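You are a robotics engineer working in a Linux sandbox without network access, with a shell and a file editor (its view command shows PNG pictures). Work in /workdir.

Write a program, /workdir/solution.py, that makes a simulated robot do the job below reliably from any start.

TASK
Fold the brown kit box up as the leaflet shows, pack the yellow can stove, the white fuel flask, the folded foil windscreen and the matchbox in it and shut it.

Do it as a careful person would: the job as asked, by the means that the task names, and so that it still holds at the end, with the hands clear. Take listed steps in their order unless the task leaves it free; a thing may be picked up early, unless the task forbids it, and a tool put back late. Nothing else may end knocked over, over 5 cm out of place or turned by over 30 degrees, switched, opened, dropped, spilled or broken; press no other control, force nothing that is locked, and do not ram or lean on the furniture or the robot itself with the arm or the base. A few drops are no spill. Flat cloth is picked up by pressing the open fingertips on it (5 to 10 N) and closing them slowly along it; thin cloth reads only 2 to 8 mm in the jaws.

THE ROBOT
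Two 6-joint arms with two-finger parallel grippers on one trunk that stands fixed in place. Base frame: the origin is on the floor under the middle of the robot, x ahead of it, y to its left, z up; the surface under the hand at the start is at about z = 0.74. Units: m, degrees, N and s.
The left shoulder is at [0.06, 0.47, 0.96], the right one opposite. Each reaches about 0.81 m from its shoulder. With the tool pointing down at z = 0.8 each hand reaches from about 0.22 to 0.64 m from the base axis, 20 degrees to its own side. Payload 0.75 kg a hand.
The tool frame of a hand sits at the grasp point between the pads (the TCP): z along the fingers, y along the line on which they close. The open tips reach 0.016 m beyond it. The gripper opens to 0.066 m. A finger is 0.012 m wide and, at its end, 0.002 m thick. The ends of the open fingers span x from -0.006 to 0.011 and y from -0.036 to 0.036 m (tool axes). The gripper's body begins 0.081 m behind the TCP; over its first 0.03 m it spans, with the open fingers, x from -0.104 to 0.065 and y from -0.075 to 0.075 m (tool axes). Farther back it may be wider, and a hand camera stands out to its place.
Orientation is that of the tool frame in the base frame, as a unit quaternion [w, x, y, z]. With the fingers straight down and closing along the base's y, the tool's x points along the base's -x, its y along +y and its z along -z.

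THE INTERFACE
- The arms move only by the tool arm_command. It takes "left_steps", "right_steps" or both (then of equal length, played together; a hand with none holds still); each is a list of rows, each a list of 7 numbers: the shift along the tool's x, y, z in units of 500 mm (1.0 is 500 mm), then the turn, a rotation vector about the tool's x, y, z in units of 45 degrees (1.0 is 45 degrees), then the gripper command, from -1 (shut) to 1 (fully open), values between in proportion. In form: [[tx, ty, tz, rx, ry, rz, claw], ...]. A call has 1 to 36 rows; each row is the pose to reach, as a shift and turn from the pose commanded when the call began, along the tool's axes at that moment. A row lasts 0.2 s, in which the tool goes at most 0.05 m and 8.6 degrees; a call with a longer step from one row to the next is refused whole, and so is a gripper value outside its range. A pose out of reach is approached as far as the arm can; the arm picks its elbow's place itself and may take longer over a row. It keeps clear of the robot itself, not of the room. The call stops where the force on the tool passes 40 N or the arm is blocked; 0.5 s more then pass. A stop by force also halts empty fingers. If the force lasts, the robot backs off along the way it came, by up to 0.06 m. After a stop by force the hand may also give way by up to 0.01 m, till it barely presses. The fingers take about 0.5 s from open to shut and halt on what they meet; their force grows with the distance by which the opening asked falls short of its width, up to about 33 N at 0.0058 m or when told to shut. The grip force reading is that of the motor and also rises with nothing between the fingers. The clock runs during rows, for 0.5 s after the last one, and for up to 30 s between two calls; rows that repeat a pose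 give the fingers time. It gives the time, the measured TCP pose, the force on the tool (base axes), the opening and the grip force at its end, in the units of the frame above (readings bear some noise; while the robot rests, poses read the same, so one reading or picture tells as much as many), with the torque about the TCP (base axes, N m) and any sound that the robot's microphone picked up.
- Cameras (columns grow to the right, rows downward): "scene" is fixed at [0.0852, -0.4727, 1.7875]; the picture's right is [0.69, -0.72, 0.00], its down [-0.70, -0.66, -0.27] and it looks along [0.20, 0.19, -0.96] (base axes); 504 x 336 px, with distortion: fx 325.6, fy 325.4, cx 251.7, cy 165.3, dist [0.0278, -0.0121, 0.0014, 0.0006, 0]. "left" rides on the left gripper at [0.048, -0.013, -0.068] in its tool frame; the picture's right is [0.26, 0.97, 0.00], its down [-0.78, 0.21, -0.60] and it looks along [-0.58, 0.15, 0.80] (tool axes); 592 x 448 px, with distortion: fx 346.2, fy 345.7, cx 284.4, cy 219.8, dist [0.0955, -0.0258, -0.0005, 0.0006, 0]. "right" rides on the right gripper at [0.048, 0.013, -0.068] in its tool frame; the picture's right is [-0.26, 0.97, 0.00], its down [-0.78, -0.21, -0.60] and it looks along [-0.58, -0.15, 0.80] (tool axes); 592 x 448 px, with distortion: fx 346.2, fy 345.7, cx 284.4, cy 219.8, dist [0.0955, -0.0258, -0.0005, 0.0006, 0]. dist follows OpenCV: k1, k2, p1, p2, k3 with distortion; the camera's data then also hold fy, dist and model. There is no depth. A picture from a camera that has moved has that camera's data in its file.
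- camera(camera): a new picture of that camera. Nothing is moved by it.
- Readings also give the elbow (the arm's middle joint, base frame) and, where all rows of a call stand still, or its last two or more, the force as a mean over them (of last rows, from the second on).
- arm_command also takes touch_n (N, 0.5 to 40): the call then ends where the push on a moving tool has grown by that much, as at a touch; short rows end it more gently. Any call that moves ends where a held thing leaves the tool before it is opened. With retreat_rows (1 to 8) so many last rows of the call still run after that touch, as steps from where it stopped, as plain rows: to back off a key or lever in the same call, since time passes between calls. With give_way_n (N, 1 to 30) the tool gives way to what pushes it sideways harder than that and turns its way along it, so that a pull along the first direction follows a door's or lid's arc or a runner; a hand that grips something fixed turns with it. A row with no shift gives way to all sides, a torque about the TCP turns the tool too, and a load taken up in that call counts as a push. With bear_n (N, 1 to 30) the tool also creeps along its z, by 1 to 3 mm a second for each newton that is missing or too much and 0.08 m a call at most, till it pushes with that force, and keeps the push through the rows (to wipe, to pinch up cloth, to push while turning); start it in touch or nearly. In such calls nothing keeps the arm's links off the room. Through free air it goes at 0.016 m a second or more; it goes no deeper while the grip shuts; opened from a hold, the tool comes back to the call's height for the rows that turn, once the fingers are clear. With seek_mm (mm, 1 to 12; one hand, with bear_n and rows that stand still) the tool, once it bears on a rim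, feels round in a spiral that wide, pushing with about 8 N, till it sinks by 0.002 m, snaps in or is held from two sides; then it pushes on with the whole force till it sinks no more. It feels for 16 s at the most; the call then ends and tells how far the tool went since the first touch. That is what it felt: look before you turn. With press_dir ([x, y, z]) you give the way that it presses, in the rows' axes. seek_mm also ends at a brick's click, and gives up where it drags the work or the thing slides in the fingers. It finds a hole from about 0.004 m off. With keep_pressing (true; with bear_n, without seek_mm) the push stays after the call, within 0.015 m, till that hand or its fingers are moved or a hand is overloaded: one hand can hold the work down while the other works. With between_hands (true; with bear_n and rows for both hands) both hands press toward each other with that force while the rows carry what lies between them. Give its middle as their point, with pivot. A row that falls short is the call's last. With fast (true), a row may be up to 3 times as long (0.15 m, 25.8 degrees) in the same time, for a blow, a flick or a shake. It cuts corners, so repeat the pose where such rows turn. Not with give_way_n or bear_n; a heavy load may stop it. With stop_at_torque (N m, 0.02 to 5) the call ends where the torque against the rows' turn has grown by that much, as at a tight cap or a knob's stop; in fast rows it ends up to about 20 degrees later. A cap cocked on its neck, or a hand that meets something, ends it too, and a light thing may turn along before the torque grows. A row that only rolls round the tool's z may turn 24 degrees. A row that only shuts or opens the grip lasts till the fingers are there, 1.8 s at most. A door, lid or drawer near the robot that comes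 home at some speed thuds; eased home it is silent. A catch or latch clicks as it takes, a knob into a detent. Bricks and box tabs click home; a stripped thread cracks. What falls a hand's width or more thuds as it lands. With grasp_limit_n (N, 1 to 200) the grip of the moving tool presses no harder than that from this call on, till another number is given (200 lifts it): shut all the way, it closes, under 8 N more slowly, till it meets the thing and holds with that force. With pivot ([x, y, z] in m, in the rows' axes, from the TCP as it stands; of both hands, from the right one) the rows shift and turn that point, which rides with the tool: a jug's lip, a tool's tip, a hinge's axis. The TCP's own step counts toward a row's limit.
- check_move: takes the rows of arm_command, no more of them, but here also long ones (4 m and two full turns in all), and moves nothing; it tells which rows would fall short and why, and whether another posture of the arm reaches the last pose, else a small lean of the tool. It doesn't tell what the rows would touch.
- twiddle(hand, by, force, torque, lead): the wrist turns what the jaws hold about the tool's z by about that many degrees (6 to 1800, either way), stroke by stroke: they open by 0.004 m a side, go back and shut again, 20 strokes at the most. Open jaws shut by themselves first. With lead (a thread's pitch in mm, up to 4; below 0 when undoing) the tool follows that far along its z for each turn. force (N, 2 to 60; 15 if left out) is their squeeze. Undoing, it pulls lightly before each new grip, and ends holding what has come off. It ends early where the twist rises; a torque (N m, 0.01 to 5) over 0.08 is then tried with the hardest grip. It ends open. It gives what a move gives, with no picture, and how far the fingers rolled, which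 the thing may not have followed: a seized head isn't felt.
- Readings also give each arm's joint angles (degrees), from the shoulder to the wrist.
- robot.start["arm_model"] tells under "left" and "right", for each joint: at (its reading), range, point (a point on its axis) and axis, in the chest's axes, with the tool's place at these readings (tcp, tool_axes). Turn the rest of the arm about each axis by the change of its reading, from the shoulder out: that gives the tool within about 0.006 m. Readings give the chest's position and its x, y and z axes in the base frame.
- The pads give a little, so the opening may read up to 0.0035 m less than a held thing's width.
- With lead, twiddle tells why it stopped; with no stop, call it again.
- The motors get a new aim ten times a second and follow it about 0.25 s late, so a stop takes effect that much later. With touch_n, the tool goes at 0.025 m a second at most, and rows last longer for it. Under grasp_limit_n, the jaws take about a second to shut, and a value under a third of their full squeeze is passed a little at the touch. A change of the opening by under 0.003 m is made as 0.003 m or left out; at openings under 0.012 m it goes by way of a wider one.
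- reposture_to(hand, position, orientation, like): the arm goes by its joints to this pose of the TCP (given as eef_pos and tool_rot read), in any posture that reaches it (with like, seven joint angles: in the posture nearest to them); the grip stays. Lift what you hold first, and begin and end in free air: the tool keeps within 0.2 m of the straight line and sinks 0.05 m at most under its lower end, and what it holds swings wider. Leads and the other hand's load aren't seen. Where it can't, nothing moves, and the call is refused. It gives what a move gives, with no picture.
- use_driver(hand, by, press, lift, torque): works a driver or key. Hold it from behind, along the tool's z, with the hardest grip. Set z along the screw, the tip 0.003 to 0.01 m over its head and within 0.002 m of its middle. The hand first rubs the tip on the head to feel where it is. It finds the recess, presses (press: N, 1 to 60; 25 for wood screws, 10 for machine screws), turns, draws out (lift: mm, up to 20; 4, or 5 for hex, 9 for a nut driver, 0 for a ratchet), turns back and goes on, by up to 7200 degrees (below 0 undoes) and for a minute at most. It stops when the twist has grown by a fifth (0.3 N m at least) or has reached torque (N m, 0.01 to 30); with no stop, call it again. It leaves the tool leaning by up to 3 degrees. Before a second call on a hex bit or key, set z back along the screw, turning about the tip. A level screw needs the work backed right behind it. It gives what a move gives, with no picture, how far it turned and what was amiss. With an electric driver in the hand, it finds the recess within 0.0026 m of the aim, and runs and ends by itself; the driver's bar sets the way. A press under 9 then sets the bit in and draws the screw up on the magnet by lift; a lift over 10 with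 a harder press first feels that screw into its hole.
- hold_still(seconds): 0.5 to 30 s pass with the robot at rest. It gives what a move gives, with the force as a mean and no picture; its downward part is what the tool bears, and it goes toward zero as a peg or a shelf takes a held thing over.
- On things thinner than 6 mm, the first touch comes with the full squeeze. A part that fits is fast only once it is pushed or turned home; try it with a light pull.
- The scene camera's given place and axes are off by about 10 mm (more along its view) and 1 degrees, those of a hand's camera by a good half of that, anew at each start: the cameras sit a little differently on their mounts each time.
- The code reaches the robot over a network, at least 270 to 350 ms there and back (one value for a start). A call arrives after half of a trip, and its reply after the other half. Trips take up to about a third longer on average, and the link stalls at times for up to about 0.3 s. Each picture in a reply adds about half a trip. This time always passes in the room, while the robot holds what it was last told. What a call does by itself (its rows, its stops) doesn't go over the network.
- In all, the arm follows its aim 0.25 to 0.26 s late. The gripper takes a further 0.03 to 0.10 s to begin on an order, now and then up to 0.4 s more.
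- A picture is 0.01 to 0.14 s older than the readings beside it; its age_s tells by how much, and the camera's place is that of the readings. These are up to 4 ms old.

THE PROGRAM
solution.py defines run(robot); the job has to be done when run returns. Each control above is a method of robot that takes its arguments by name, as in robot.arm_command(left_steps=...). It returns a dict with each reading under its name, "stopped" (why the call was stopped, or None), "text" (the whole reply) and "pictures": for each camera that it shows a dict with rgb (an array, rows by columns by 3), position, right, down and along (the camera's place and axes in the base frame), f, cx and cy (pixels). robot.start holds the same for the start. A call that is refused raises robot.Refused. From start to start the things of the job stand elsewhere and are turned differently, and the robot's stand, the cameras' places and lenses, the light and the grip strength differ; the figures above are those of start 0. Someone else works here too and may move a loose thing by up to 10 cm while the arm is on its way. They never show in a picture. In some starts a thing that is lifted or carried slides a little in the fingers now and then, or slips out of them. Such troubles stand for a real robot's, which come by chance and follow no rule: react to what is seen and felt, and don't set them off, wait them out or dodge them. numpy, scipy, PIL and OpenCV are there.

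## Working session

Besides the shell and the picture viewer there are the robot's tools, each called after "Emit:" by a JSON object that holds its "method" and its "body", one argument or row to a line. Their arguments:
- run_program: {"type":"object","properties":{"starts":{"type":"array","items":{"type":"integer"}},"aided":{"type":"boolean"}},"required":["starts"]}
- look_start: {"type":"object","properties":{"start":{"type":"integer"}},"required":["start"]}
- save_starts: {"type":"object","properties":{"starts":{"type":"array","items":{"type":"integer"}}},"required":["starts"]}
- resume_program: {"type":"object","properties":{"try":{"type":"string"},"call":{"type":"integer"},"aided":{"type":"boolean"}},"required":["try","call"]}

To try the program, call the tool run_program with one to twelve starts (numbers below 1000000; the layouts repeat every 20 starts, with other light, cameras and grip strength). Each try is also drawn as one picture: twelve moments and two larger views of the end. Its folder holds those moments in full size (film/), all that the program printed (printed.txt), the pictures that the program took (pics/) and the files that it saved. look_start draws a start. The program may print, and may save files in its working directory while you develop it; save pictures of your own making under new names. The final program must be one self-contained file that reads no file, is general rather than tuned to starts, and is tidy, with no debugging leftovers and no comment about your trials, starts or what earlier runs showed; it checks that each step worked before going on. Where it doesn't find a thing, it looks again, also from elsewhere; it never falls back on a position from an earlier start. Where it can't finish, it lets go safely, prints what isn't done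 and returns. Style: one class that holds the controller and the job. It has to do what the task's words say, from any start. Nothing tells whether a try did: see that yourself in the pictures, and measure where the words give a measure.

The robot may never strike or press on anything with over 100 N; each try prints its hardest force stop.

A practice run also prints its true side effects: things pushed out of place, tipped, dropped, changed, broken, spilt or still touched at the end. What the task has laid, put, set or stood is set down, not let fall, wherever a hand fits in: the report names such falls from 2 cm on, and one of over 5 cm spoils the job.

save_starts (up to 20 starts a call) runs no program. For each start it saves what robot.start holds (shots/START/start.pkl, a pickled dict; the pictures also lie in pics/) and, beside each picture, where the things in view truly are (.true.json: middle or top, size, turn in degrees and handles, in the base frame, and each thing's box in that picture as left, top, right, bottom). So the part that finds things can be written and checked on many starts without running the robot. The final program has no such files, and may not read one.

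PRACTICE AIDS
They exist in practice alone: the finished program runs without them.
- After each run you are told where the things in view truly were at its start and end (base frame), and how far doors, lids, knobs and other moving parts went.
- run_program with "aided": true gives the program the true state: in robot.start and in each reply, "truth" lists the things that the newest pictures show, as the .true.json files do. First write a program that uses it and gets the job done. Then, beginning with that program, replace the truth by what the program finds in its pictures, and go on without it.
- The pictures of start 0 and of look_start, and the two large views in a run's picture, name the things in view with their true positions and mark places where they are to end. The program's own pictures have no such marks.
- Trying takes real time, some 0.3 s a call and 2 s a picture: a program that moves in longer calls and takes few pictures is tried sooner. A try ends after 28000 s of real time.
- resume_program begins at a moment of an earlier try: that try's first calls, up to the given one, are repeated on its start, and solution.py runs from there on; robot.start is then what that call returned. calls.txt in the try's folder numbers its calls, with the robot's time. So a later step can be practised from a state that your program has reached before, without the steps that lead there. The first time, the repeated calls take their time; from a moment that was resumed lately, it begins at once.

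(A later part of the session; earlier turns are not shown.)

```bash
cd /workdir && cat src/p3_goods.py src/p4_fold.py
```

```text
    # ------------------------------------------------------------------ seeing the goods
    def mosaic(self, pictures, colour, corner, size, cell, level):
        """A map of a colour on a level plane, from all the pictures that show it."""
        total, count = .003, .01
        for picture in pictures:
            view, known = self.top_view(picture, corner, (size, size), cell, level)
            view -= [np.percentile(picture['tones'][::4, ::4, 0], 85), *self.card_tone[picture['hand']]]
            total, count = total + colour_map(colour, *np.moveaxis(view, -1, 0)) * known, count + known
        return np.float32(total / count)

    def match(self, pictures, name, foot, radius, cell, yaws, taken=()):
        """Search round a foot point for a thing's coloured parts, away from the places that are taken;
        returns the best score, foot point and yaw."""
        parts = LOOKS[name]
        half, n = int((max(np.linalg.norm(part[1], axis=1).max() for part in parts) + .025) / cell), int(radius / cell)
        level = foot[2] + parts[-1][3]
        maps = [self.mosaic(pictures, part[0], foot[:2] - (half + n) * cell, 2 * (half + n) + 1, cell, level) for part in parts]
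        feet = foot + np.dstack([*np.mgrid[-n:n + 1, -n:n + 1] * cell, np.zeros((2 * n + 1, 2 * n + 1))])
        free = np.all([np.linalg.norm(feet - place, axis=2) > .04 for place in taken], 0)
        eye, best = np.mean([self.camera(picture, self.state)[0] for picture in pictures], 0), (0, foot, 0)
        rim = cv2.getStructuringElement(cv2.MORPH_ELLIPSE, (2 * int(.003 / cell) + 5,) * 2)
        for yaw in yaws:
            label = np.zeros((2 * half + 1, 2 * half + 1), np.uint8)
            for i, (_, outline, *heights) in enumerate(parts, 1):
                rays = np.vstack([outline @ rot(Z, yaw).T + foot + Z * height for height in heights]) - eye
                shadow = (eye + rays * (level - eye[2]) / rays[:, 2:] - foot)[:, 1::-1] / cell + half
                cv2.fillConvexPoly(label, cv2.convexHull(np.int32(shadow * 16)), i, shift=4)
            score = free
            for i, colour in enumerate(maps, 1):
                inside = np.float32(label == i)
                around = cv2.dilate(inside, rim) - inside
                contrast = cv2.filter2D(colour, -1, inside / max(inside.sum(), 1) - .8 * around / max(around.sum(), 1))
                score = score * (.05 + contrast[half:-half, half:-half].clip(0)) ** (1 / len(parts))
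            if score.max() > best[0]:
                best = score.max(), feet[np.unravel_index(score.argmax(), score.shape)], yaw
        return best

    def ground(self, point):
        """The point on whatever lies under it: the box's floor, the board or the table."""
        if np.abs((point - self.origin) @ self.axes)[:2].max() < .0965:
            return np.array([*point[:2], TABLE + CARD])
        return np.array([*point[:2], TABLE + BOARD[2] * (self.off_board(point) < 0)])

    def off_board(self, point):
        """How far a point is outside the board's outline, or inside (below 0)."""
        foot, yaw = self.board
        return (np.abs((point - foot) @ rot(Z, yaw))[:2] - np.array(BOARD[:2]) / 2).max()

    def find_good(self, pictures, name, point, radius, taken=()):
        """The score, foot point and yaw of the good's best match within the radius."""
        turns = {'stove': 1, 'flask': 360}.get(name, 180)
        _, foot, yaw = self.match(pictures, name, self.ground(point), radius, .002, range(0, turns, 10), taken)
        return self.match(pictures, name, self.ground(foot), .02 if turns == 1 else .008, .0008, range(yaw - 8, yaw + 9, 2)[:turns])

    def survey(self):
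        """Find the goods, wherever they lie: in the box or on the table."""
        self.park('left')
        self.locate()
        handled, self.goods = bool(self.goods), {}
        if handled:
            self.collect('right', [(self.origin, .26, bearing) for bearing in (90, 0)], self.origin, .075)
        for views in SURVEYS:
            views = [(np.array([x, y, TABLE]), .42, *angles) for x, y, *angles in views]
            self.collect('left', views, np.array([.45, .08, TABLE]), .28)
        for point in np.array([[.4, y, TABLE] for y in (-.2, -.4, -.6)]):
            self.collect('right', [(point, .4, bearing) for bearing in (0, 70)], point, .2)
        for name in GOODS:
            if name not in self.goods:
                raise Trouble(f'the {name} is not to be seen')

    def collect(self, hand, views, point, radius):
        """Search these views for the goods not yet found; a doubtful match is looked at from nearer."""
        missing = [name for name in GOODS if name not in self.goods]
        if not missing:
            return
        self.park(OTHER[hand])
        pictures = [self.look(hand, *view) for view in views if self.can_view(hand, *view)]
        if hand == 'left':
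            score, *board = self.match(pictures, 'board', np.array([.44, .1, TABLE]), .22, .005, range(0, 180, 4))
            self.board = board if score > .55 else self.board
        for name in missing:
            taken = [foot for foot, _ in self.goods.values()]
            for _ in range(3):
                score, foot, yaw = self.find_good(pictures, name, point, radius, taken)
                self.sayg(name, score, foot, yaw)
                view = self.near_view(hand, foot, 0, .24)
                if .22 < score < .5 and view:
                    score, foot, yaw = self.find_good([self.look(hand, *view)], name, foot, .03, taken)
                    self.sayg(name, score, foot, yaw)
                if score > .48:
                    self.goods[name] = foot, yaw
                    break
                taken.append(foot)

    def spot(self, hand, name):
        """Look for the good under the hand; returns whether it is there."""
        foot, yaw = self.goods[name]
        others = [self.goods[other][0] for other in self.goods if other != name]
        score, foot, new_yaw = self.find_good([self.snap(hand)], name, foot, .04, others)
        self.sayg(name, score, foot, new_yaw)
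        if score > .45:
            self.goods[name] = foot, yaw if name == 'stove' else yaw + (new_yaw - yaw + 90) % 180 - 90
        return score > .45

    # ------------------------------------------------------------------ folding
    def at(self, x, y, z):
        """A point of the box, z above the table."""
        return self.origin + self.axes @ [x, y, z]

    def best_turn(self, poses):
        """Of the two ways to turn the hand about its fingers, the one that suits the joints through poses."""
        options = []
        for flip in (np.eye(3), rot(Z, 180)):
            q, margin = None, np.inf
            for p, r in poses:
                q = inverse('right', p, r @ flip, q)
                margin = min(margin, joint_margin(q))
            roll = inverse('right', poses[0][0], poses[0][1] @ flip)[5] - self.target['right'][5]
            options.append((min(margin, 25) - abs(roll) / 50, flip))
        return max(options, key=lambda option: option[0])[1]

    def go_over(self, p, axes, opening, height=.12):
        """Bring the right hand over a place, clear of the box on its way."""
        self.rise('right', TABLE + height)
        self.swing('right', [*p[:2], max(p[2], TABLE + height)], axes, opening)

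    def bear(self, force):
        """With the tips down, push till about that force is felt."""
        for _ in range(3):
            miss = force - self.reply['right_contact_force'][2]
            if abs(miss) < 3:
                break
            push = np.clip(.7 * miss - self.push['right'][2], 6, force + 5)
            self.move('right', (None, None, None, -Z * push), rest=1)

    def press(self, p, axes, force):
        """Set the tips down and bear on them; returns how much higher than aimed they came to rest."""
        self.move('right', (p + Z * .004, axes))
        self.move('right', (p, axes, None, -Z * 4), step=.003, rest=1)
        rise = self.pose('right')[0][2] - p[2]
        self.move('right', (p + Z * rise, axes, None, -Z * force * .6), rest=1)
        self.bear(force)
        return self.pose('right')[0][2] - p[2]

    def place_box(self, place, tolerances, *view):
        """Look at the box and move it till its floor and its lid are within their tolerances of the place."""
        spots = np.array([[0, 0, CARD + TIP], [0, -.25, CARD + TIP]])
        for attempt in range(8):
            self.locate(*view)
            shifts = np.array([[*place[:2], TABLE] + rot(Z, place[2]) @ spot - self.at(*spot) for spot in spots])
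            misses = np.linalg.norm(shifts, axis=1)
            if (misses < np.multiply(tolerances, 1 + attempt // 4)).all():
                return
            if self.angle('far side') > 80 and 'far side' in self.folded:
                self.shift_box(place)
            else:
                i = int(misses[1] > misses[0] + .005)
                self.drag_box(spots[i], shifts[i], (spots[i] - spots[1 - i])[1])
        raise Trouble('the box does not slide to where it can be worked on')

    def drag_box(self, spot, shift, lever):
        """Drag the blank by pressing on a spot that lies so far ahead of the one about which it should turn."""
        p = self.at(*spot)
        turn = np.degrees(np.arcsin(np.clip(-shift @ self.axes[:, 0] / lever, -.6, .6)))
        axes = DOWN @ self.best_turn([(p, DOWN)])
        self.go_over(p, axes, 0)
        goal = p + shift + Z * self.press(p, axes, 15)
        self.move('right', (goal, rot(Z, turn) @ axes), step=.012, turn=3, rest=1)
        miss = (goal - self.pose('right')[0]) * [1, 1, 0]
        if np.linalg.norm(miss) > .006:
            self.move('right', (self.aim('right')[0] + miss,), step=.006, rest=1)
        self.say('slid')
        yaw = self.state[PLACE][2] + turn * .4
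        self.state[PLACE] = *(self.pose('right')[0] - rot(Z, yaw) @ spot)[:2], yaw
        self.doubt(PLACE, np.array([.2, .2, 70]) * np.linalg.norm(shift))
        self.move('right', (self.pose('right')[0], None, None, np.zeros(3)), (goal + Z * .1,))

    def shift_box(self, place):
        """Slide the box by its far wall."""
        spot, r = np.array([.098, -.02, .034 + TIP]), tool_frame(-Z, X)
        p, goal, axes = self.at(*spot), [*place[:2], TABLE] + rot(Z, place[2]) @ spot, rot(Z, place[2])
        r = r @ self.best_turn([(p, self.axes @ r), (goal, axes @ r)])
        self.go_over(p, self.axes @ r, .03)
        self.move('right', (p + Z * .03,), (p, self.axes @ r))
        self.move('right', (None, None, 0), grasp_limit_n=20, rest=2)
        self.move('right', (None, None, None, -Z * 3), (goal, axes @ r), step=.012, turn=3, rest=1)
        self.move('right', (None, None, .03, np.zeros(3)), (None,), (None,), (goal + Z * .07,))
        self.say('shifted')
        self.forget(PLACE, place, [.004, .004, 3])

    def tip_pose(self, point, tilt, off):
        """The tool across the crease in work, leaning inward by tilt, with the spot that lies
        so far outward of the middle between its tips at the point."""
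        lean = rot(np.cross(self.outward, Z), tilt)
        return point + lean @ (Z * TIP - self.outward * off), lean @ tool_frame(-Z, self.outward) @ self.turn

    def tip_now(self, off):
        p, axes = self.pose('right')
        return p + axes[:, 2] * TIP + axes[:, 1] * np.sign(axes[:, 1] @ self.outward) * off

    def catch_flat(self, edge, wide):
        """Bring the outer tip against the edge of a flat panel and the inner one down on the card;
        returns the tilt at which both bear."""
        about, tilt = np.cross(self.outward, Z), -6
        spot = edge + self.outward * .006
        self.move('right', (*self.tip_pose(spot + Z * .01, tilt, wide / 2), wide))
        self.move('right', (*self.tip_pose(spot, tilt, wide / 2), None, -Z * 3), step=.003, rest=1)
        spot = edge - self.outward * .005 + Z * (self.tip_now(wide / 2) - edge)[2]
        for lift in (.0005, .0015, .0025):
            self.move('right', (*self.tip_pose(spot + Z * lift, tilt, wide / 2), None, np.zeros(3)), step=.004, rest=1)
            if (self.tip_now(wide / 2) - spot) @ self.outward < .003:
                break
        self.tips('pushed')
        spot[:2] = self.tip_now(wide / 2)[:2]
        self.move('right', (*self.tip_pose(spot, tilt, wide / 2), None, -Z * 14), rest=1)
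        self.tips('pressed')
        first = self.reply['right_wrist_torque'] @ about
        while tilt < 1 and first - self.reply['right_wrist_torque'] @ about < .45:
            tilt += .5
            self.move('right', self.tip_pose(spot, tilt, wide / 2), rest=1)
        self.bear(PIN)
        self.tips(f'level {tilt}')
        self.pin = spot - rot(about, tilt) @ self.outward * wide
        return tilt

    def catch_raised(self, edge, wide):
        """Bring the outer finger against the edge of a raised panel and the inner tip down on the card."""
        spot = edge + Z * (CARD + .003)
        self.move('right', (*self.tip_pose(spot + self.outward * .007, 0, wide / 2), wide))
        self.move('right', self.tip_pose(spot - self.outward * .002, 0, wide / 2), step=.004)
        self.pin = edge + Z * CARD - self.outward * (wide + .002)
        self.pin[2] += self.press(*self.tip_pose(self.pin, 0, -wide / 2), PIN)
        self.tips('pressed')
        return 0

    def unpin(self, height):
        self.move('right', (*self.tip_pose(self.pin + Z * .005, 0, -OPEN / 2), OPEN, np.zeros(3)),
                  *[self.tip_pose(self.pin + Z * up + self.outward * .004, 0, -OPEN / 2) for up in (.01, height)])

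    def stroke(self, hinge, length, angle, goal, flat):
        """Pin the card inside the crease, catch the panel's edge and swing it up toward the goal angle."""
        def span(degrees, tilt):
            """The opening at which the outer finger meets the panel."""
            a, t = np.radians([degrees, tilt])
            if degrees - tilt < 90:
                return inside * np.cos(t) + length * np.cos(a - t) + CARD / 2 * np.sin(a - t)
            return (inside * np.sin(a) + CARD * (.5 - .5 * np.cos(a))) / np.sin(a - t)

        inside = 0
        reach = max(span(min(angle, 90), 0), .004)
        inside = .006 if flat else max(min(OPEN - .002 - reach, .82 * length), .003)
        wide, edge = reach + inside, hinge + self.outward * reach
        self.turn = np.eye(3)
        self.turn = self.best_turn([self.tip_pose(edge, t, 0) for t in range(0, MAX_TILT + 1, 6)])
        self.go_over(*self.tip_pose(edge + self.outward * .007, 0, wide / 2), wide)
        tilt = self.catch_flat(edge, wide) if flat else self.catch_raised(edge, wide)
        for _ in range(3):
            self.move('right', (*self.tip_pose(self.pin, tilt, .0005 - wide / 2), wide - .006), grasp_limit_n=GRIP, rest=3)
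            if self.reply['right_finger_force'] > 3 or inside < .007 or angle > 40:
                break
            inside, wide = inside - .005, wide - .005
        if angle < 40:
            inside = max(inside + np.clip(self.reply['right_width'] + .001 - wide, -.005, 0), .003)
        wide = reach + inside
        self.tips('closed')
        way = [(0, t, wide) for t in np.arange(tilt + .5, .5, .5)] if flat else []
        steepest = min(MAX_TILT, np.degrees(np.arcsin(min(.55 * length / inside, 1))))
        goal = min(goal, 90 + steepest + np.degrees(np.arcsin(min((inside * np.cos(np.radians(steepest)) - CARD) / length, 1))))
        up_the_finger = length * np.sin(np.radians(angle))
        for degrees in np.linspace(angle, goal, int((goal - angle) / 5) + 2)[1:]:
            x, z = inside + length * np.cos(np.radians(degrees)), length * np.sin(np.radians(degrees))
            rolling = np.degrees(np.arctan2(z, x) - np.arcsin(min(up_the_finger / np.hypot(x, z), 1)))
            if rolling > steepest and degrees - steepest < 45:
                break
            tilt = min(max(tilt, rolling if degrees - tilt < 52 else 0, degrees - 65), steepest)
            way.append((degrees, tilt, span(degrees, tilt)))
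        push = -self.push['right'][2]
        for part in np.array_split(way, (len(way) + 3) // 4):
            rows = []
            for angle, tilt, wide in part:
                firm = np.interp(angle - tilt, [40, 60], [1, 0])
                pin = self.pin + self.outward * DRAG * tilt * firm + Z * .0025 * np.sin(np.radians(max(tilt, 0)))
                rows.append((*self.tip_pose(pin, tilt, .0005 - wide / 2), wide - .004 - .004 * firm, -Z * push * (.7 + .3 * firm)))
            self.move('right', *rows, turn=2 if flat else 4, rest=1, grasp_limit_n=GRIP if angle < 110 else 20)
            self.say(f' to {angle:.0f} tilt {tilt:.0f} w {wide*1e3:.0f}')
            if flat and self.reply['right_finger_force'] < 1.5:
                return self.move('right', (self.pose('right')[0] + Z * .06, None, None, np.zeros(3)))
            push = np.clip(push + .6 * (PIN * (.7 + .3 * firm) - self.reply['right_contact_force'][2]), 8, 27)
        self.wait(8 if angle > 90 else 4)
        wide = self.reply['right_width']
        self.move('right', (None, None, None, -Z * 8),
                  *[(*self.tip_pose(self.pin, tilt * (1 - s), -w / 2), w, -Z * 6)
                             for s, w in zip(np.linspace(0, 1, 12), np.linspace(wide, OPEN, 12))][1:], turn=4)
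        self.unpin(.1)
        self.say(' released')

    def fold_up(self, name, crease, outward, length, rest, goal, lead=0):
        """Fold the panel of that length up from the crease, stroke by stroke, till it rests at about that angle."""
        place = (LID_PLACE, (.05, .028)) if PANELS[name][0] == 'lid' else (WALL_PLACE, (.03, .045))
        view = (crease[0], crease[1] * .75) if outward[0] else (0, crease[1] + min(outward[1], 0) * .05), .3, -90 * outward[0]
        for _ in range(14):
            self.place_box(*place, *view)
            angle = self.angle(name)
            if angle > rest:
                return self.folded.add(name)
            rest -= 1.5 * (angle > rest - 15)
            self.outward = self.axes @ outward
            self.stroke(self.at(*crease, 0), length, max(angle, 0) + lead, goal, angle < 7 and not lead)
            self.expect({name: min(angle * 1.6 + 12, rest + 2)}, 25)
        raise Trouble(f'the {name} does not stay up')

    def fold_ear(self, side, end):
        """Take an ear by its faces and turn it in, well past square; bearing on it keeps the box from turning along."""
        wall = 'far' if side > 0 else 'near'
        name = wall + (' front ear' if end > 0 else ' back ear')

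        def pose(degrees, height=.027):
            r = self.axes @ lean @ rot(Z, side * end * degrees)
            return hinge + r @ [0, end * .035, height + TIP], r @ tool_frame(-Z, X) @ turn

        for _ in range(4):
            self.place_box(WALL_PLACE, (.035, .05), (side * .03 + .02, end * .08))
            start = self.angle(name)
            if start > 72:
                return
            lean = rot(Y, side * (90 - self.angle(wall + ' side')))
            hinge, turn = self.at(side * .0965, end * .0935, CARD / 2), np.eye(3)
            turn = self.best_turn([pose(a) for a in np.linspace(start, 145, 9)])
            self.go_over(*pose(start, .08), .04)
            self.move('right', pose(start, .08), pose(start))
            self.move('right', (None, None, 0), grasp_limit_n=20, rest=2)
            self.move('right', (None, None, None, -Z * 6), *[pose(a) for a in np.linspace(start, 145, 19)], turn=8, rest=1)
            self.say(' ear folded')
            self.wait(8)
            self.move('right', *[pose(a) for a in np.linspace(145, 90, 8)], (None, None, None, np.zeros(3)), turn=8)
            self.move('right', (None, None, .03), rest=1)
            self.move('right', pose(90, .08))
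            self.say(' ear released')
            self.expect({name: 82}, 30)
        raise Trouble('an ear does not stay folded in')
```

```bash
cd /workdir && cat src/p5_front.py src/p6_pack.py
```

```text
    # ------------------------------------------------------------------ the rolled front wall
    def stand_front(self):
        """Pin the floor and push the front wall upright."""
        self.outward = self.axes[:, 1]
        start = self.angle('front wall')
        reach = .0595 * np.cos(np.radians(start)) + CARD / 2 * np.sin(np.radians(start))
        inside = min(OPEN - .001 - reach, .038)
        edge = self.at(FORK, .0965 + reach, 0)
        self.turn = np.eye(3)
        self.turn = self.best_turn([self.tip_pose(edge, t, 0) for t in range(-20, 36, 5)])
        self.go_over(*self.tip_pose(edge + self.outward * .007, 0, (reach + inside) / 2), reach + inside)
        self.catch_raised(edge, reach + inside)

        def row(tilt):
            a, t = np.radians([np.interp(tilt, [0, 30], [start, 91]), tilt])
            wide = min(inside * np.cos(t) + .0595 * np.cos(a - t) + CARD / 2 * (1 - np.sin(t)), OPEN)
            return *self.tip_pose(self.pin + Z * .0025 * np.sin(t), tilt, .0005 - wide / 2), wide - .004, -Z * 18

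        self.move('right', *[row(t) for t in range(0, 31, 2)], turn=3, rest=2, grasp_limit_n=8)
        self.move('right', (None, None, self.reply['right_width']), rest=1)
        self.pic('scene', 'right'); self.say('stood')

    def thumb_pose(self, up, y=.0945, back=0):
        """The left hand's shut fingers laid slantwise across the top of the front wall, or drawn back from there."""
        point = self.at(-.062, y, .0595 + up)
        home = unit((SHOULDER['left'] - point) * [1, 1, 0])
        r = tool_frame(-rot(np.cross(Z, home), 49 - 150 * back) @ Z, np.cross(home, Z))
        r = r @ rot(Z, 180) if r[2, 0] > 0 else r
        return point + home * back - r @ [.012, 0, TIP - .021], r

    def fork(self, tilt, depth, wide):
        """The right hand's outer finger against the upright front wall, its tip that far below the top."""
        t = np.radians(max(tilt, 0))
        return *self.tip_pose(self.at(FORK, .097 + depth * np.sin(t), .061 - depth * np.cos(t)), tilt, wide / 2), wide

    def roll_front(self):
        """The left hand bears on the upright front wall while the right one folds the inner wall down;
        returns whether both walls are between its fingers."""
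        self.swing('left', *self.thumb_pose(.07, back=.1), 0)
        self.stand_front()
        self.move('left', self.thumb_pose(.03))
        self.settle('left')
        self.move('left', self.thumb_pose(0), step=.006, rest=1)
        self.pic('scene', 'left'); self.say('thumb on', 'left')
        self.move('left', (None, None, None, -Z * 16), rest=1)
        self.pic('scene', 'left'); self.say('thumb 10', 'left')
        wide = self.reply['right_width']
        depth = (self.at(FORK, .097, .061) - self.tip_now(wide / 2)) @ -self.pose('right')[1][:, 2]
        self.move('right', (*self.fork(28, depth - .002, wide), np.zeros(3)),
                  *[self.fork(t, depth - .002, w) for t, w in zip(np.linspace(26, 14, 7), np.linspace(wide, OPEN, 7))], rest=1)
        self.pic('scene', 'right'); self.say(f'unpinned {depth*1e3:.0f}')
        self.move('right', *[self.fork(t, np.interp(t, [-20, 14], [.014, depth - .002]), OPEN) for t in np.linspace(10, -20, 8)],
                  *[self.fork(-20, .014, w) for w in np.linspace(OPEN, .046, 6)], rest=1)
        self.pic('scene', 'right'); self.say('over')

        def swept(dip):
            a, tilt = np.radians(dip), np.interp(dip, [0, 45], [-20, 0])
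            across = .039 * np.cos(a) + np.interp(dip, [30, 90], [.002, .006])
            return self.fork(tilt, .039 * np.sin(a) - across * np.tan(np.radians(tilt)), across / np.cos(np.radians(tilt)))

        for part in np.array_split(np.arange(0, 91, 5), 3):
            stopped = self.move('right', *map(swept, part), step=.008, rest=1, grasp_limit_n=20)
            self.pic('scene', 'right'); self.say(f'swept {part[-1]}')
            if stopped or self.pose('right')[0][2] > self.aim('right')[0][2] + .015:
                return False
        self.move('right', (None, None, 0), rest=3)
        self.say('squeezed'); self.say('', 'left')
        return .005 < self.reply['right_width'] < .026

    def latch_front(self):
        """With the inner wall squeezed to the front wall, press it down till both tabs click."""
        self.move('left', (*self.thumb_pose(-.004, .0895), None, -Z * 25), rest=2)
        self.say('thumb 25', 'left')
        for down, grip in ((8, 12), (12, 12), (16, 12), (20, 20), (20, 5), (20, 30), (24, 12), (24, 5), (24, 20)):
            push = np.clip(34 - self.reply['left_contact_force'][2], 0, 7) - self.push['left'][2]
            stopped = (self.move('left', (None, None, None, -Z * min(push, 52)), rest=1)
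                       or self.move('right', (None, None, 0, -Z * down), rest=1, grasp_limit_n=grip) or self.wait(3))
            self.say(f'thumb {push:.0f}', 'left'); self.say()
            if stopped or self.clicks >= 2:
                break

    def leave_front(self):
        self.move('right', (None, None, None, np.zeros(3)))
        self.move('left', (None, None, None, np.zeros(3)), self.thumb_pose(.03), self.thumb_pose(.07, back=.1))
        self.move('right', (None, None, .03), rest=2)
        self.move('right', (self.aim('right')[0] + Z * .09,))
        self.park('left')
        self.pic('scene', 'right'); self.say('latched?')

    def press_front(self):
        """Press the wall top level."""
        self.expect({'front wall': 90, 'wall top': 82, 'inner wall': 98}, 3)
        self.locate((0, .03))
        p, r = self.at(0, .0915, .056 + TIP), self.axes @ tool_frame(-Z, X)
        r = r @ self.best_turn([(p, r)])
        p -= r[:, 0] * .0025
        self.go_over(p, r, 0)
        self.press(p, r, 30)
        self.say('pressed')
        self.wait(12)
        self.say('held')
        self.move('right', (None, None, None, np.zeros(3)), (p + Z * .1,))
        self.pic('right'); self.say('off')

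    def fold_front(self):
        self.fold_up('inner wall', (0, .156), Y, .05, 90, 178)
        self.fold_up('front wall', (0, .0965), Y, .0595, 42, 102, lead=2)
        for attempt in range(6):
            self.place_box(MEETING_PLACE, (.009, .018), (0, .09))
            if attempt % 3 == 0:
                self.park('right')
                self.calibrate_left(((-25, .22), (10, .2)))
            self.clicks = 0
            if self.roll_front():
                self.latch_front()
            self.leave_front()
            if self.clicks >= 2:
                return self.press_front()
            self.expect({'front wall': 55, 'wall top': 25}, 7)
            self.expect({'inner wall': 85}, 15)
        raise Trouble('the tabs of the front wall are not in their slots')

    # ------------------------------------------------------------------ packing
    def grip_pose(self, name, foot, yaw, pitch, roll=0):
        """The tool round a good, closing across the direction yaw, its tips just clear of what the good stands on."""
        axes = rot(Z, yaw) @ rot(X, roll) @ rot(Y, pitch) @ DOWN
        low = max(GOODS[name][0][2] - .028, .004) + np.abs(np.sin(np.radians([pitch, roll]))) @ [.005, .025]
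        return foot + Z * low - axes @ [.0025, 0, TIP - .004 * abs(pitch) / 45], axes

    def reach_cost(self, hand, p, axes):
        """How awkward a pose is for the arm, with room to look and to lift; infinite out of reach."""
        places = p, p + Z * .08, p - axes @ [-.022, 0, .095]
        qs = [inverse(hand, place, axes) for place in places]
        margin = min(map(joint_margin, qs))
        return np.inf if margin < 2 or min(q[4] for q in qs) < 18 or np.min(places, 0)[0] < .26 else 20 / margin

    def grip_cost(self, hand, name, *grip):
        """As reach_cost; infinite, too, where the gripper's body would touch the board or another good."""
        p, axes = self.grip_pose(name, *grip)
        for point in p + BODY @ axes.T:
            if point[2] < TABLE + BOARD[2] + .012 or any(
                    point[2] < foot[2] + GOODS[other][0][2] + .008 and self.gap(other, point) < .03
                    for other, (foot, _) in self.goods.items() if other != name):
                return np.inf
        return self.reach_cost(hand, p, axes)

    def width(self, name, turn):
        """How wide a good is for fingers that are so far turned from closing across it."""
        return GOODS[name][0][1 - round(turn / 90) % 2]

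    def grips(self, hand, name, turns, pitches, rolls):
        """The ways in which the hand can take the good: (cost, turn, pitch, roll), the best first.
        A good that lies a little askew between the fingers is turned square as they close."""
        (foot, yaw), ways = self.goods[name], []
        for turn in range(0, 360, 15) if name == 'stove' else turns:
            room = self.finger_room(name, foot, yaw + turn, self.width(name, turn))
            if self.width(name, turn) < OPEN - .005 and room > .003:
                for pitch, roll in itertools.product(pitches, rolls):
                    cost = self.grip_cost(hand, name, foot, yaw + turn, pitch, roll) + 2 * (turn % 90 > 0 and name != 'stove')
                    ways.append((cost + abs(pitch) / 10 + abs(roll) / 2 + .01 / room, turn, pitch, roll))
        return sorted(way for way in ways if way[0] < np.inf)

    def finger_room(self, name, foot, yaw, width):
        """How far the opened fingers stay from the other goods."""
        across = rot(Z, yaw)[:, 1] * (min(width + .018, OPEN) / 2 + .004)
        return min(self.gap(other, foot + side * across) for other in self.goods if other != name for side in (-1, 1))

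    def gap(self, name, point):
        """How far a point is from a good, seen from above."""
        foot, yaw = self.goods[name]
        if name == 'stove':
            return np.linalg.norm((point - foot)[:2]) - GOODS[name][0][0] / 2
        return np.linalg.norm(np.maximum(np.abs((point - foot) @ rot(Z, yaw))[:2] - np.array(GOODS[name][0][:2]) / 2, 0))

    def take(self, hand, name, turn, pitch, roll):
        """Pick the good up; returns whether it is in the hand."""
        def pose():
            foot, yaw = self.goods[name]
            return self.grip_pose(name, foot, yaw + turn, pitch, roll)

        (_, _, height), force = GOODS[name]
        width, (p, axes) = self.width(name, turn), pose()
        self.rise(hand)
        for _ in range(3):
            self.swing(hand, self.goods[name][0] + Z * height - axes @ [-.022, 0, .095], axes, OPEN)
            aimed = p
            if not self.spot(hand, name) or self.reach_cost(hand, *pose()) == np.inf:
                return False
            p, axes = pose()
            if np.linalg.norm(p - aimed) < .012:
                break
        self.move(hand, (p + Z * (min(height, .028) + .007), axes, min(width + .018, OPEN)), step=.015)
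        self.settle(hand)
        stopped = self.move(hand, (p, axes), step=.008, rest=1)
        self.say('down', hand)
        if not stopped and self.pose(hand)[0][2] < p[2] + .007:
            self.move(hand, (None, None, 0), grasp_limit_n=force, rest=6)
            self.say('gripped', hand)
            if abs(self.reply[hand + '_width'] - width + .001) < .005:
                self.move(hand, ([*p[:2], CARRY],), step=.015, carrying=True)
                return self.reply[hand + '_width'] > width - .008
        self.move(hand, (None, None, min(width + .018, OPEN)), rest=2)
        return False

    def put(self, hand, name, foot, yaw, turn, pitch):
        """Set the good down with its length at yaw; returns whether it stayed in the hand till then."""
        width, (p, axes) = self.width(name, turn), self.grip_pose(name, foot, yaw + turn, pitch)
        self.swing(hand, [*p[:2], CARRY], axes)
        self.settle(hand, .002)
        if self.reply[hand + '_width'] < width - .008:
            return False
        self.move(hand, (p + Z * .03,), step=.012)
        self.settle(hand, .002, 1)
        self.move(hand, (p - Z * .001,), step=.006, rest=1)
        self.say('set', hand)
        held = self.reply[hand + '_width'] > width - .008
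        self.move(hand, (None, None, min(width + .012, OPEN)), rest=3)
        self.move(hand, (p + Z * .03,), ([*p[:2], CARRY],), step=.015)
        self.goods[name] = foot, yaw + (turn + 45) % 90 - 45
        return held

    def free_spots(self, name):
        """Places between the arms, wholly on the board or off it, that leave the good room all round."""
        radius = np.hypot(*GOODS[name][0][:2]) / 2 + .008
        spots = [self.ground(np.array([x, y, 0])) for x in np.arange(.3, .45, .02) for y in np.arange(-.2, .11, .02)]
        spots = [spot for spot in spots if abs(self.off_board(spot)) > radius
                 and np.abs((spot - self.origin) @ self.axes)[:2].max() > .12 + radius
                 and all(self.gap(other, spot) > radius + .005 for other in self.goods if other != name)]
        return sorted(spots, key=lambda spot: max(np.linalg.norm(spot - SHOULDER[hand]) for hand in HANDS))[:6]

    def relay_plan(self, name):
        """The cost, hand, grip and place of the best way to bring a good to where the right hand reaches it well."""
        def second_cost(spot, yaw):
            return min(self.grip_cost('right', name, spot, yaw + turn, 0) for turn in (0, 180))

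        turns = [square + skew for square in range(0, 360, 90) for skew in (0, -15, 15)]
        places = [(second_cost(spot, yaw), spot, yaw) for spot in self.free_spots(name) for yaw in range(0, 360, 30)
                  if self.finger_room(name, spot, yaw, self.width(name, 0)) > .008]
        plans = [(cost + second + self.grip_cost(hand, name, spot, yaw + turn, pitch),
                  hand, (name, turn, pitch, roll), (name, spot, yaw, turn, pitch)) for hand in HANDS
                 for cost, turn, pitch, roll in self.grips(hand, name, turns, range(-50, 51, 5), (0, -6, 6))[:8]
                 for second, spot, yaw in places if second < np.inf]
        return min(plans, key=lambda plan: plan[0], default=(np.inf, None, None, None))

    def pack_one(self):
        """Bring a good to its berth, or else nearer to the right arm; returns whether that went as planned."""
        def berth(name, flip):
            return name, self.at(*BERTHS[name], CARD), self.state[PLACE][2] + flip

        ways = [(cost + self.reach_cost('right', *self.grip_pose(*berth(name, flip), pitch)), name, turn, pitch, flip)
                for name in self.loose_goods() for flip in (0, 180)
                for cost, turn, pitch, _ in self.grips('right', name, (0, 180), (-10, 0, 10), [0])]
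        if ways and min(ways)[0] < np.inf:
            _, name, turn, pitch, flip = min(ways)
            self.park('left')
            self.locate()
            return self.take('right', name, turn, pitch, 0) and self.put('right', *berth(name, flip), 0, pitch)
        cost, hand, grip, place = min(map(self.relay_plan, self.loose_goods()), key=lambda plan: plan[0])
        if cost == np.inf:
            raise Trouble('out of reach: ' + ', '.join(self.loose_goods()))
        self.park(OTHER[hand])
        return self.take(hand, *grip) and self.put(hand, *place)

    def loose_goods(self):
        return [name for name, (foot, _) in self.goods.items() if np.abs((foot - self.origin) @ self.axes)[:2].max() > .08]

    def pack(self):
        for _ in range(10):
            self.survey()
            if not self.loose_goods():
                return
            for _ in range(10):
                if not self.loose_goods() or not self.pack_one():
                    break
        raise Trouble('the goods are not all packed')
```

```bash
cd /workdir && cat src/p7_lid.py src/d_log.py x_hg.py e30.py e31.py mk.sh last.sh ed.py; cat hv.py
```

```text
    # ------------------------------------------------------------------ the lid
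    def on_lid(self, back, lid, along=.1825, out=0):
        """A point so far along the lid and off its outer face, with the back wall and the lid at these angles."""
        b, f = np.radians([back, back + lid])
        return self.at(0, -.0965 - .053 * np.cos(b) - along * np.cos(f) - out * np.sin(f),
                       CARD / 2 + .053 * np.sin(b) + along * np.sin(f) - out * np.cos(f))

    def hold_pose(self, back=0):
        """The left hand round the near side wall, leaning toward its own shoulder."""
        r = self.axes @ rot(X, -47)
        return self.at(-.0965, .05, .038) + r[:, 2] * (TIP + back), r @ tool_frame(-Z, X)

    def hold_box(self):
        self.locate((0, -.03), .38)
        self.park('right')
        p, r = self.hold_pose(.07)
        self.swing('left', p + Z * .04, r, .05)
        self.move('left', (p, r))
        self.settle('left')
        self.move('left', self.hold_pose(), step=.01, rest=1)
        self.move('left', (None, None, 0), grasp_limit_n=200, rest=3)
        self.move('left', (None, None, None, -Z * 10), rest=1)
        self.say('holding', 'left')

    def let_box_go(self):
        self.move('left', (None, None, .03, np.zeros(3)), (None,), (self.aim('left')[0] + Z * .02,),
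                  (self.hold_pose(.05)[0] + Z * .04,), (self.hold_pose(.12)[0] + Z * .04,), step=.02)

    def raise_back(self):
        """Lift the lid by its flap till the back wall stands, and let it sink to where it stays."""
        self.locate((0, -.15), .34)
        flap = self.angle('flap')

        def pose(total, height=.024):
            back = np.interp(total, [0, 40, 112], [0, 26, 80])
            r = self.axes @ rot(X, -min(total + flap - 90, 48))
            return self.on_lid(back, total - back) + r[:, 2] * (height + TIP), r @ tool_frame(-Z, Y) @ turn

        turn = np.eye(3)
        turn = self.best_turn([pose(a) for a in range(0, 113, 16)])
        self.go_over(*pose(0, .07), .04)
        self.move('right', pose(0, .07), pose(0))
        self.move('right', (None, None, 0), grasp_limit_n=12, rest=3)
        for part in np.array_split(np.arange(4, 113, 4), 3):
            self.move('right', *[pose(a) for a in part], step=.012, rest=1)
            self.pic('scene'); self.say(f'raised {part[-1]}')
        self.wait(10)
        self.move('right', *[pose(a) for a in np.arange(112, 55, -4)], step=.012)
        self.move('right', (None, None, .03), rest=2)
        self.move('right', pose(56, .08), (pose(56, .08)[0] + Z * .04,))
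        self.pic('scene'); self.say('released')
        self.expect({'back wall': 36, 'lid': 10, 'flap': 71}, 8)

    def shut_lid(self):
        """Push the lid over from behind, tuck the flap with the other finger and press it home."""
        self.locate((0, -.08), .38)
        self.outward = -self.axes[:, 1]
        back, lid = self.angle('back wall'), self.angle('lid')

        def pose(back, lid, tilt=-42, wide=0, along=.152, out=.003):
            return *self.tip_pose(self.on_lid(back, lid, along, out), tilt, wide / 2), wide

        self.turn = np.eye(3)
        self.turn = self.best_turn([pose(*a)[:2] for a in ((back, lid), (90, 54), (90, 54, 5), (90, 81, 46))])
        p, r, _ = pose(back, lid, along=.2, out=.05)
        self.swing('right', [*p[:2], TABLE + .3], r, 0)
        self.move('right', (p, r), pose(back, lid, along=.11, out=.03))
        self.say('behind')
        self.move('right', *[pose(back + (90 - back) * s, lid + (40 - lid) * s, along=.11 + .025 * s) for s in np.linspace(0, 1, 10)], step=.012)
        self.pic('scene'); self.say('B up')
        self.move('right', pose(90, 47, along=.144), pose(90, 54), step=.012)
        self.pic('scene'); self.say('54')
        self.move('right', *[pose(90, 54, -42, w) for w in np.linspace(0, .064, 9)],
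                  *[pose(90, 54, t, .064) for t in range(-40, 7, 5)], rest=1)
        self.pic('scene', 'right'); self.say('forked')
        self.move('right', *[pose(90, 54, np.interp(w, [.033, .046], [19, 5]), w) for w in np.linspace(.064, .033, 11)],
                  rest=1, grasp_limit_n=10)
        self.say('tucked')
        self.let_box_go()
        self.say('left off')
        way = [pose(90, a, a - 35, np.interp(a, [54, 72], [.03, .021]), np.interp(a, [54, 72], [.152, .158]))
               for a in (*range(57, 82, 3), 81)]
        self.play({'right': self.line('right', way, .012, 6),
                   'left': self.line('left', [(self.aim('left')[0] + [0, .2, .06],)], .04, 6)})
        self.pic('scene', 'right'); self.say('in')
        if self.pose('right')[0][2] - self.aim('right')[0][2] > .008:
            self.move('right', *[pose(90, a, a - 35, .04) for a in (75, 65, 54)], pose(back, lid, wide=.04, along=.2, out=.05))
            return False
        self.park('left')
        self.move('right', *[pose(90, 81, t, w) for t, w in zip(np.linspace(46, 0, 10), np.linspace(.034, .04, 10))], rest=1)
        self.pic('scene'); self.say('level')
        self.move('right', *[pose(90, 81, -3, w) for w in np.linspace(.04, .016, 5)], pose(90, 90, -3, .016), step=.006, rest=1)
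        self.pic('scene'); self.say('down')
        self.wait(15)
        self.move('right', (None, None, None, np.zeros(3)), (self.aim('right')[0] + Z * .1,), step=.005)
        self.pic('scene', 'right'); self.say('off')
        return True

    def close(self):
        self.place_box(MEETING_PLACE, (.012, .02))
        for _ in range(4):
            self.hold_box()
            if self.angle('back wall') < 15:
                self.raise_back()
            if self.shut_lid():
                self.expect({'back wall': 85, 'lid': 85}, 12)
            else:
                self.expect({'back wall': 26, 'lid': 30, 'flap': 66}, 12)
            self.park('left')
            self.locate((0, 0), .38)
            if self.angle('back wall') + self.angle('lid') > 175:
                return
        raise Trouble('the lid is not shut')

    # ------------------------------------------------------------------ the job
    def fold_sides(self):
        self.fold_up('far side', (.0965, .065), X, .0525, 85, 160)
        self.fold_up('near side', (-.0965, .02), -X, .0525, 85, 160)

    def fold_ears(self):
        for side, end in ((1, 1), (1, -1), (-1, -1), (-1, 1)):
            self.fold_ear(side, end)

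    def fold_lid_edges(self):
        self.fold_up('flap', (0, -.332), -Y, .0455, 88, 170)
        self.fold_up('far wing', (.092, -.255), X, .0425, 92, 170)
        self.fold_up('near wing', (-.092, -.255), -X, .0425, 92, 170)
import pickle
SHORT={'front wall':'F','wall top':'T','inner wall':'I','right side':'SR','left side':'SL','right front ear':'eRF','left front ear':'eLF','right back ear':'eRB','left back ear':'eLB','back wall':'B','lid':'L','left lid wing':'wL','right lid wing':'wR','lid flap':'fl'}
SH='floor SL SR eLF eLB eRF eRB F T I B L wL wR fl'.split()
class Spy:
    def __init__(s,robot):
        s.r=robot; s.start=robot.start; s.Refused=robot.Refused; s.log=[dict(robot.start,call='start',n=0)]; s.th={}; s.shown={}; s.out=open('out.txt','w'); s.note(robot.start); s.owner=None
    def note(s,o):
        s.last=o
        for t in o.get('truth') or []: s.th[t['name']]=t
    def __getattr__(s,name):
        f=getattr(s.r,name)
        def g(**k):
            o=f(**k); s.note(o); s.log.append(dict({a:b for a,b in o.items() if a!='text'},call=name,n=len(s.log),args={a:b for a,b in k.items() if not a.endswith('steps')},snap=s.owner.dump() if s.owner else None)); return o
        return g
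    def angles(s):
        return ' '.join(f"{SHORT[t['name'][14:]]}={t['now']:.0f}" for t in sorted(s.last.get('truth') or [],key=lambda t:list(SHORT).index(t['name'][14:]) if t['name'][14:] in SHORT else 0) if 'now' in t and t['name'][14:] in SHORT and abs(t['now'])>1.4 and (abs(t['now']-s.shown.get(t['name'],0))>1.2 and not s.shown.update({t['name']:t['now']})))
    def wall(s):
        T={t['name'][14:]:t for t in s.last.get('truth') or [] if t['name'].startswith('brown')}
        if 'front wall' in T or 'wall top' not in T or '' not in T: return ''
        b=T['']; t=T['wall top']; d=rot(Z,180-b['yaw'])@(np.array(t['centre'])-b['centre'])
        return 'F~%.0f z%.0f'%(np.degrees(np.arctan2(d[2]-(b['centre'][2]-.7415),d[1]-.0965)),(b['centre'][2]-.7415)*2e3)
class Dev(KitBoxPacker):
    def dump(s): return dict(state=s.state.copy(),spread=s.spread.astype(np.float32),lag=dict(s.lag),target=dict(s.target),command=dict(s.command),goods=dict(s.goods),board=s.board,card_tone=dict(s.card_tone),trim=dict(s.trim),push=dict(s.push),opening=dict(s.opening),mount=s.mount,adrift=set(s.adrift),gauge=s.gauge,folded=set(s.folded))
    def tbox(s):
        t=s.robot.th['brown kit box']; return np.array([*t['centre'][:2],.74]),rot(Z,t['yaw']-180)
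    def say(s,tag='',h='right'):
        o=s.reply; t=s.robot.th.get('brown kit box',dict(centre=[0]*3,yaw=0,tilt=0)); e=(s.pose(h)[0]-s.aim(h)[0])*1e3
        ex=[f'{k}:{v}' for k,v in o.items() if k not in s.robot.start and 'allow a turn' not in k and 'mean' not in k and 'so far' not in k]
        f=lambda v,n=0:'['+' '.join(f'{a:.{n}f}' for a in v)+']'
        print(f"#{len(s.robot.log)-1} {tag} e{f(e)} F{f(o[h+'_contact_force'])} w{o[h+'_width']*1e3:.1f}/{o[h+'_finger_force']:.0f} b{f(np.array(t['centre'][:2])*1e3)}{(t['yaw'])%360-180:.0f}"+(f" TILT{t['tilt']:.0f}" if t.get('tilt',0)>1.5 else ''),s.robot.angles(),s.robot.wall(),s.depth(),*[x[-110:][:75] for x in ex],file=s.robot.out,flush=True)
    def depth(s):
        T={t['name'][14:]:t for t in s.robot.last.get('truth') or [] if t['name'].startswith('brown')}
        if not getattr(s,'rolling',0) or 'inner wall' not in T: return ''
        t=T['inner wall']; a=np.array(t['pivot']); e=a+.05*unit(np.array(t['centre'])-a); p,r=s.pose('right'); n=np.sign(r[:,1]@s.outward)
        f=lambda x:'%.0f,%.0f'%((x-p)@r[:,1]*n*1e3,(TIP-(x-p)@r[:,2])*1e3)
        return f'E{f(e)} A{f(a)} t{np.degrees(np.arcsin(r[:,2]@s.outward)):.0f}'
    def tips(s,tag):
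        p,r=s.pose('right'); w=s.reply['right_width']; n=s.outward; o,B=s.tbox(); i,u=s.tip_now(-w/2)-o,s.tip_now(w/2)-o
        print(f"  {tag} t{np.degrees(np.arcsin(r[:,2]@n)):.1f} q{s.reply['right_wrist_torque']@np.cross(n,Z):.1f} F{s.reply['right_contact_force'][2]:.0f} i{i@n*1e3:.1f},{i[2]*1e3:.1f} o{u@n*1e3:.1f},{u[2]*1e3:.1f} g{s.reply['right_finger_force']:.0f}",'STOP' if s.reply['stopped'] else '',end=';',file=s.robot.out)
    oracle=False; gauge=np.zeros(3)
    def true_angles(s):
        T={t['name'][14:]:t for t in s.robot.last.get('truth') or [] if t['name'].startswith('brown')}
        return {n:T[k]['now'] for n in NAMES for k in [n.replace('far ','left ').replace('near ','right ').replace('wing','lid wing').replace('flap','lid flap')] if k in T and 'now' in T[k]}
    def track(s,pic,*a):
        v=s.vague(); s.robot.log[-1].setdefault('prior',(s.state.copy(),s.spread.copy())); t=s.robot.th.get('brown kit box'); A=s.true_angles(); s.lastpic=pic; p0=s.state.copy()
        ok=KitBoxPacker.track(s,pic,*a); s.robot.log[-1]['post']=s.state.copy()
        tp=np.r_[t['centre'][:2],t['yaw']%360-180]+s.gauge if t else p0[PLACE]; pe=(p0[PLACE]-tp)*[1e3,1e3,1]; e=(s.trial[PLACE]-tp)*[1e3,1e3,1]
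        if t and ok and pic['hand']=='right' and not s.oracle: s.gauge=s.gauge+s.trial[PLACE]-tp
        d=' '.join(f"{SH[i]}:{x:.0f}/{A.get(n,np.nan):.0f}" for i,(n,x) in enumerate(zip(NAMES,s.trial[FOLDS])) if n in v or abs(x-A.get(n,p0[FOLDS][i]))>3.5).replace('/nan','')
        print(f"V#{len(s.robot.log)-1} {pic['hand'][0]} {np.nanmean(s.support):.2f}{'' if ok else '!'} p{pe[0]:.0f},{pe[1]:.0f},{pe[2]:.0f} e{e[0]:.1f},{e[1]:.1f},{e[2]:.1f} {d}",*(['VAGUE']+s.vague() if s.vague() else []),file=s.robot.out,flush=True)
        return ok
    def locate(s,*a,**k):
        try: KitBoxPacker.locate(s,*a,**k)
        except Trouble:
            if not (s.oracle and s.robot.th): raise
            print('WRONG lost',file=s.robot.out)
        t=s.robot.th.get('brown kit box')
        if s.oracle and t and any(x['name']=='brown kit box' for x in s.robot.last['truth']):
            tp=np.r_[t['centre'][:2],t['yaw']%360-180]+s.gauge
            if np.abs((s.state[PLACE]-tp)/[.006,.006,2]).max()>1: print('WRONG place',file=s.robot.out); s.forget(PLACE,tp,[.004,.004,1.5]); s.track(s.lastpic)
        bad={n:x for n,x in s.true_angles().items() if abs(x-s.angle(n))>12 and n not in('wall top','inner wall') and 'front ear' not in n or abs(x-s.angle(n))>25}
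        if s.oracle and bad: print('WRONG',*bad,file=s.robot.out); s.expect(bad,2); s.track(s.lastpic)
    NAMES={'stove':'yellow can stove','flask':'white fuel flask','windscreen':'folded foil windscreen','matchbox':'matchbox'}
    def sayg(s,name,score,foot,yaw):
        t=s.robot.th.get(s.NAMES[name],dict(centre=np.zeros(3),yaw=0)); e=(foot-t['centre'])*1e3
        print(f"G#{len(s.robot.log)-1} {name} {score:.2f} at {foot[0]:.3f},{foot[1]:.3f} e{e[0]:.0f},{e[1]:.0f},{(yaw-t['yaw']+90)%180-90:.0f}",file=s.robot.out,flush=True)
    quiet=True
    def pic(s,*cams):
        for c in () if s.quiet else cams: s.robot.camera(camera=c)
def run(robot):
    spy=Spy(robot); c=Dev(spy); spy.owner=c
    try: job(c)
    except Trouble as e: print('TROUBLE',e); print('TROUBLE',e,file=spy.out,flush=True)
    except Exception:
        import traceback; traceback.print_exc(file=spy.out); print(traceback.format_exc()[-400:]); spy.out.flush()
    finally:
        P=[(o['n'],k,p.pop('rgb')) for o in spy.log for k,p in (o.get('pictures') or {}).items()]
        for i in range(0,len(P),40): pickle.dump(P[i:i+40],open(f'rgb{i//40}.pkl','wb'))
        pickle.dump(spy.log,open('log.pkl','wb'))
class Hg:
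    """hinge helper: H point, n outward, a axis"""
    def __init__(s,c,H,n,flip=1):
        o,B=c.tbox(); s.H=o+B@np.array(H); s.n=B@np.array(n,float); s.a=np.cross(s.n,Z); s.R0=tool_frame(-Z,flip*s.n)
    def tip(s,d,z,phi,off):   # the point 'off' outward of the tool axis at the tips goes to (d,z) from the hinge
        Q=rot(s.a,phi); R=Q@s.R0
        return s.H+s.n*d+Z*z-Q@(s.n*off-Z*TIP),R
    def pol(s,th,r,phi,off): return s.tip(r*np.cos(np.radians(th)),r*np.sin(np.radians(th)),phi,off)
    def face(s,th,r): return s.pol(th,r,th-90,0)
def arc(f,a,b): return [f(t) for t in np.linspace(a,b,int(abs(b-a)/5)+2)]
OFF={17:([1.66,.04,-.31,-3.89,.5,1.74],[-.28,1.23,-1.24,1.26,1.06,.57]),6:([-.93,-.26,-.09,1.64,1.38,-1.55],[.07,.25,.12,-.29,-1.56,.28]),12:([-.63,-.25,-.04,1.13,.16,-1.5],[-.73,.72,-.21,1.32,-1.22,-1.5])}
def known(c,n): c.state[12:18],c.state[:6]=OFF[n]
def auto(c):
    import itertools
    p=np.array(c.robot.start['right_eef_pos']); n=min(POS,key=lambda k:np.linalg.norm(p-POS[k])); known(c,n)
POS={6: [0.3341, -0.1132, 1.0238], 12: [0.4149, -0.2472, 1.0274], 17: [0.3967, -0.2802, 1.0192]}
def job(c):
    c.tips=lambda t:None
    c.calibrate(); c.oracle=True
    for f in (c.fold_sides,c.fold_ears,c.fold_front,c.fold_lid_edges,c.pack,c.close):
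        c.say('STEP '+f.__name__); f()
    c.park('right'); c.wait(20); c.robot.camera(camera='scene'); c.robot.shown={}; c.say('DONE'); print('done')
def job(c):
    c.tips=lambda t:None
    c.calibrate(); c.oracle=True
    c.place_box(LID_PLACE,(.04,.04)); c.say('STEP pack'); c.pack(); print('done')
#!/bin/bash
cd /workdir; cat src/p[0-8]*.py src/d_log.py x_hg.py $1 > solution.py; python3 -c "import ast;ast.parse(open('solution.py').read())"
#!/bin/bash
# usage: last.sh [k]  -> out.txt of the k-th last run
cd /workdir; d=$(ls -d runs/* | tail -${1:-1} | head -1); echo "== $d"; cat $d/out.txt
def sub(f,a,b,n=1):
    f='/workdir/src/'+[x for x in __import__('os').listdir('/workdir/src') if x.startswith(f)][0]
    s=open(f).read(); assert s.count(a)>=1,(f,a); open(f,'w').write(s.replace(a,b) if n==0 else s.replace(a,b,n))
def meth(f,name,new):
    """replace a method"""
    import re
    f='/workdir/src/'+[x for x in __import__('os').listdir('/workdir/src') if x.startswith(f)][0]
    s=open(f).read(); a=s.index(f'    def {name}('); m=re.search(r'\n\n    (def |# --|@)',s[a:]); b=a+m.start()+1 if m else len(s)
    new=new.strip('\n')+'\n' if new else ''
    open(f,'w').write(s[:a]+new+(s[b:] if new else s[b+1:]))
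import glob,pickle,time,sys,types,warnings
warnings.filterwarnings('ignore')
exec(''.join(open(f).read() for f in sorted(glob.glob('/workdir/src/p[0-8]*.py'))))
from dev import grid,save
def loadrun(d):
    d=sorted(glob.glob(f'/workdir/runs/{d}*'))[0]; L=pickle.load(open(d+'/log.pkl','rb'))
    for f in glob.glob(d+'/rgb*.pkl'):
        for n,k,rgb in pickle.load(open(f,'rb')): L[n]['pictures'][k]['rgb']=rgb
    return L
def restore(c,L,n):
    for k,v in L[n]['snap'].items(): setattr(c,k,v.astype(float) if isinstance(v,np.ndarray) else v)
    c.reply=next(o for o in L[n::-1] if 'right_eef_pos' in o); c.fingers_seen=set(HANDS)
    if 'prior' in L[n]: c.state,c.spread=[a.copy() for a in L[n]['prior']]
    if L[n].get('pictures'): (k,p),=L[n]['pictures'].items(); return c.develop(p,k)
def make(L): return KitBoxPacker(types.SimpleNamespace(start=L[0]))
def pics(c,L,names=('left','right','scene')):
    c.th={}
    for o in L:
        for t in o.get('truth') or []: c.th[t['name']]=t
        if 'right_eef_pos' in o: c.reply=o
        if o['n']:
            for k,p in (o.get('pictures') or {}).items():
                if k in names: yield o,k,p
def draw(c,pic,label='',edges=None,state=None,sup=None):
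    edges=edges or c.edges; state=c.trial if state is None else state; sup=c.support if sup is None else sup
    im=(255*(pic['rgb']/255.)**.75).astype(np.uint8); im[pic['free']<.5]//=2; im=im.copy()
    for (u,v),s,k in zip(edges[0](state),sup,edges[2]):
        if s==s: cv2.circle(im,(int(u*16+.5),int(v*16+.5)),14,((0,255,0),(0,255,255),(0,90,255))[k] if s>.5 else (255,0,0),-1,cv2.LINE_AA,4)
    im=im[::-1,::-1].copy(); cv2.putText(im,label,(5,22),0,.7,(255,255,0),2); return im
def boxerr(c):
    t=c.th['brown kit box']; return np.r_[(c.state[PLACE][:2]-t['centre'][:2])*1e3,(c.state[PLACE][2]-t['yaw'])%360-180]
np.set_printoptions(precision=1,suppress=True,linewidth=200)
```

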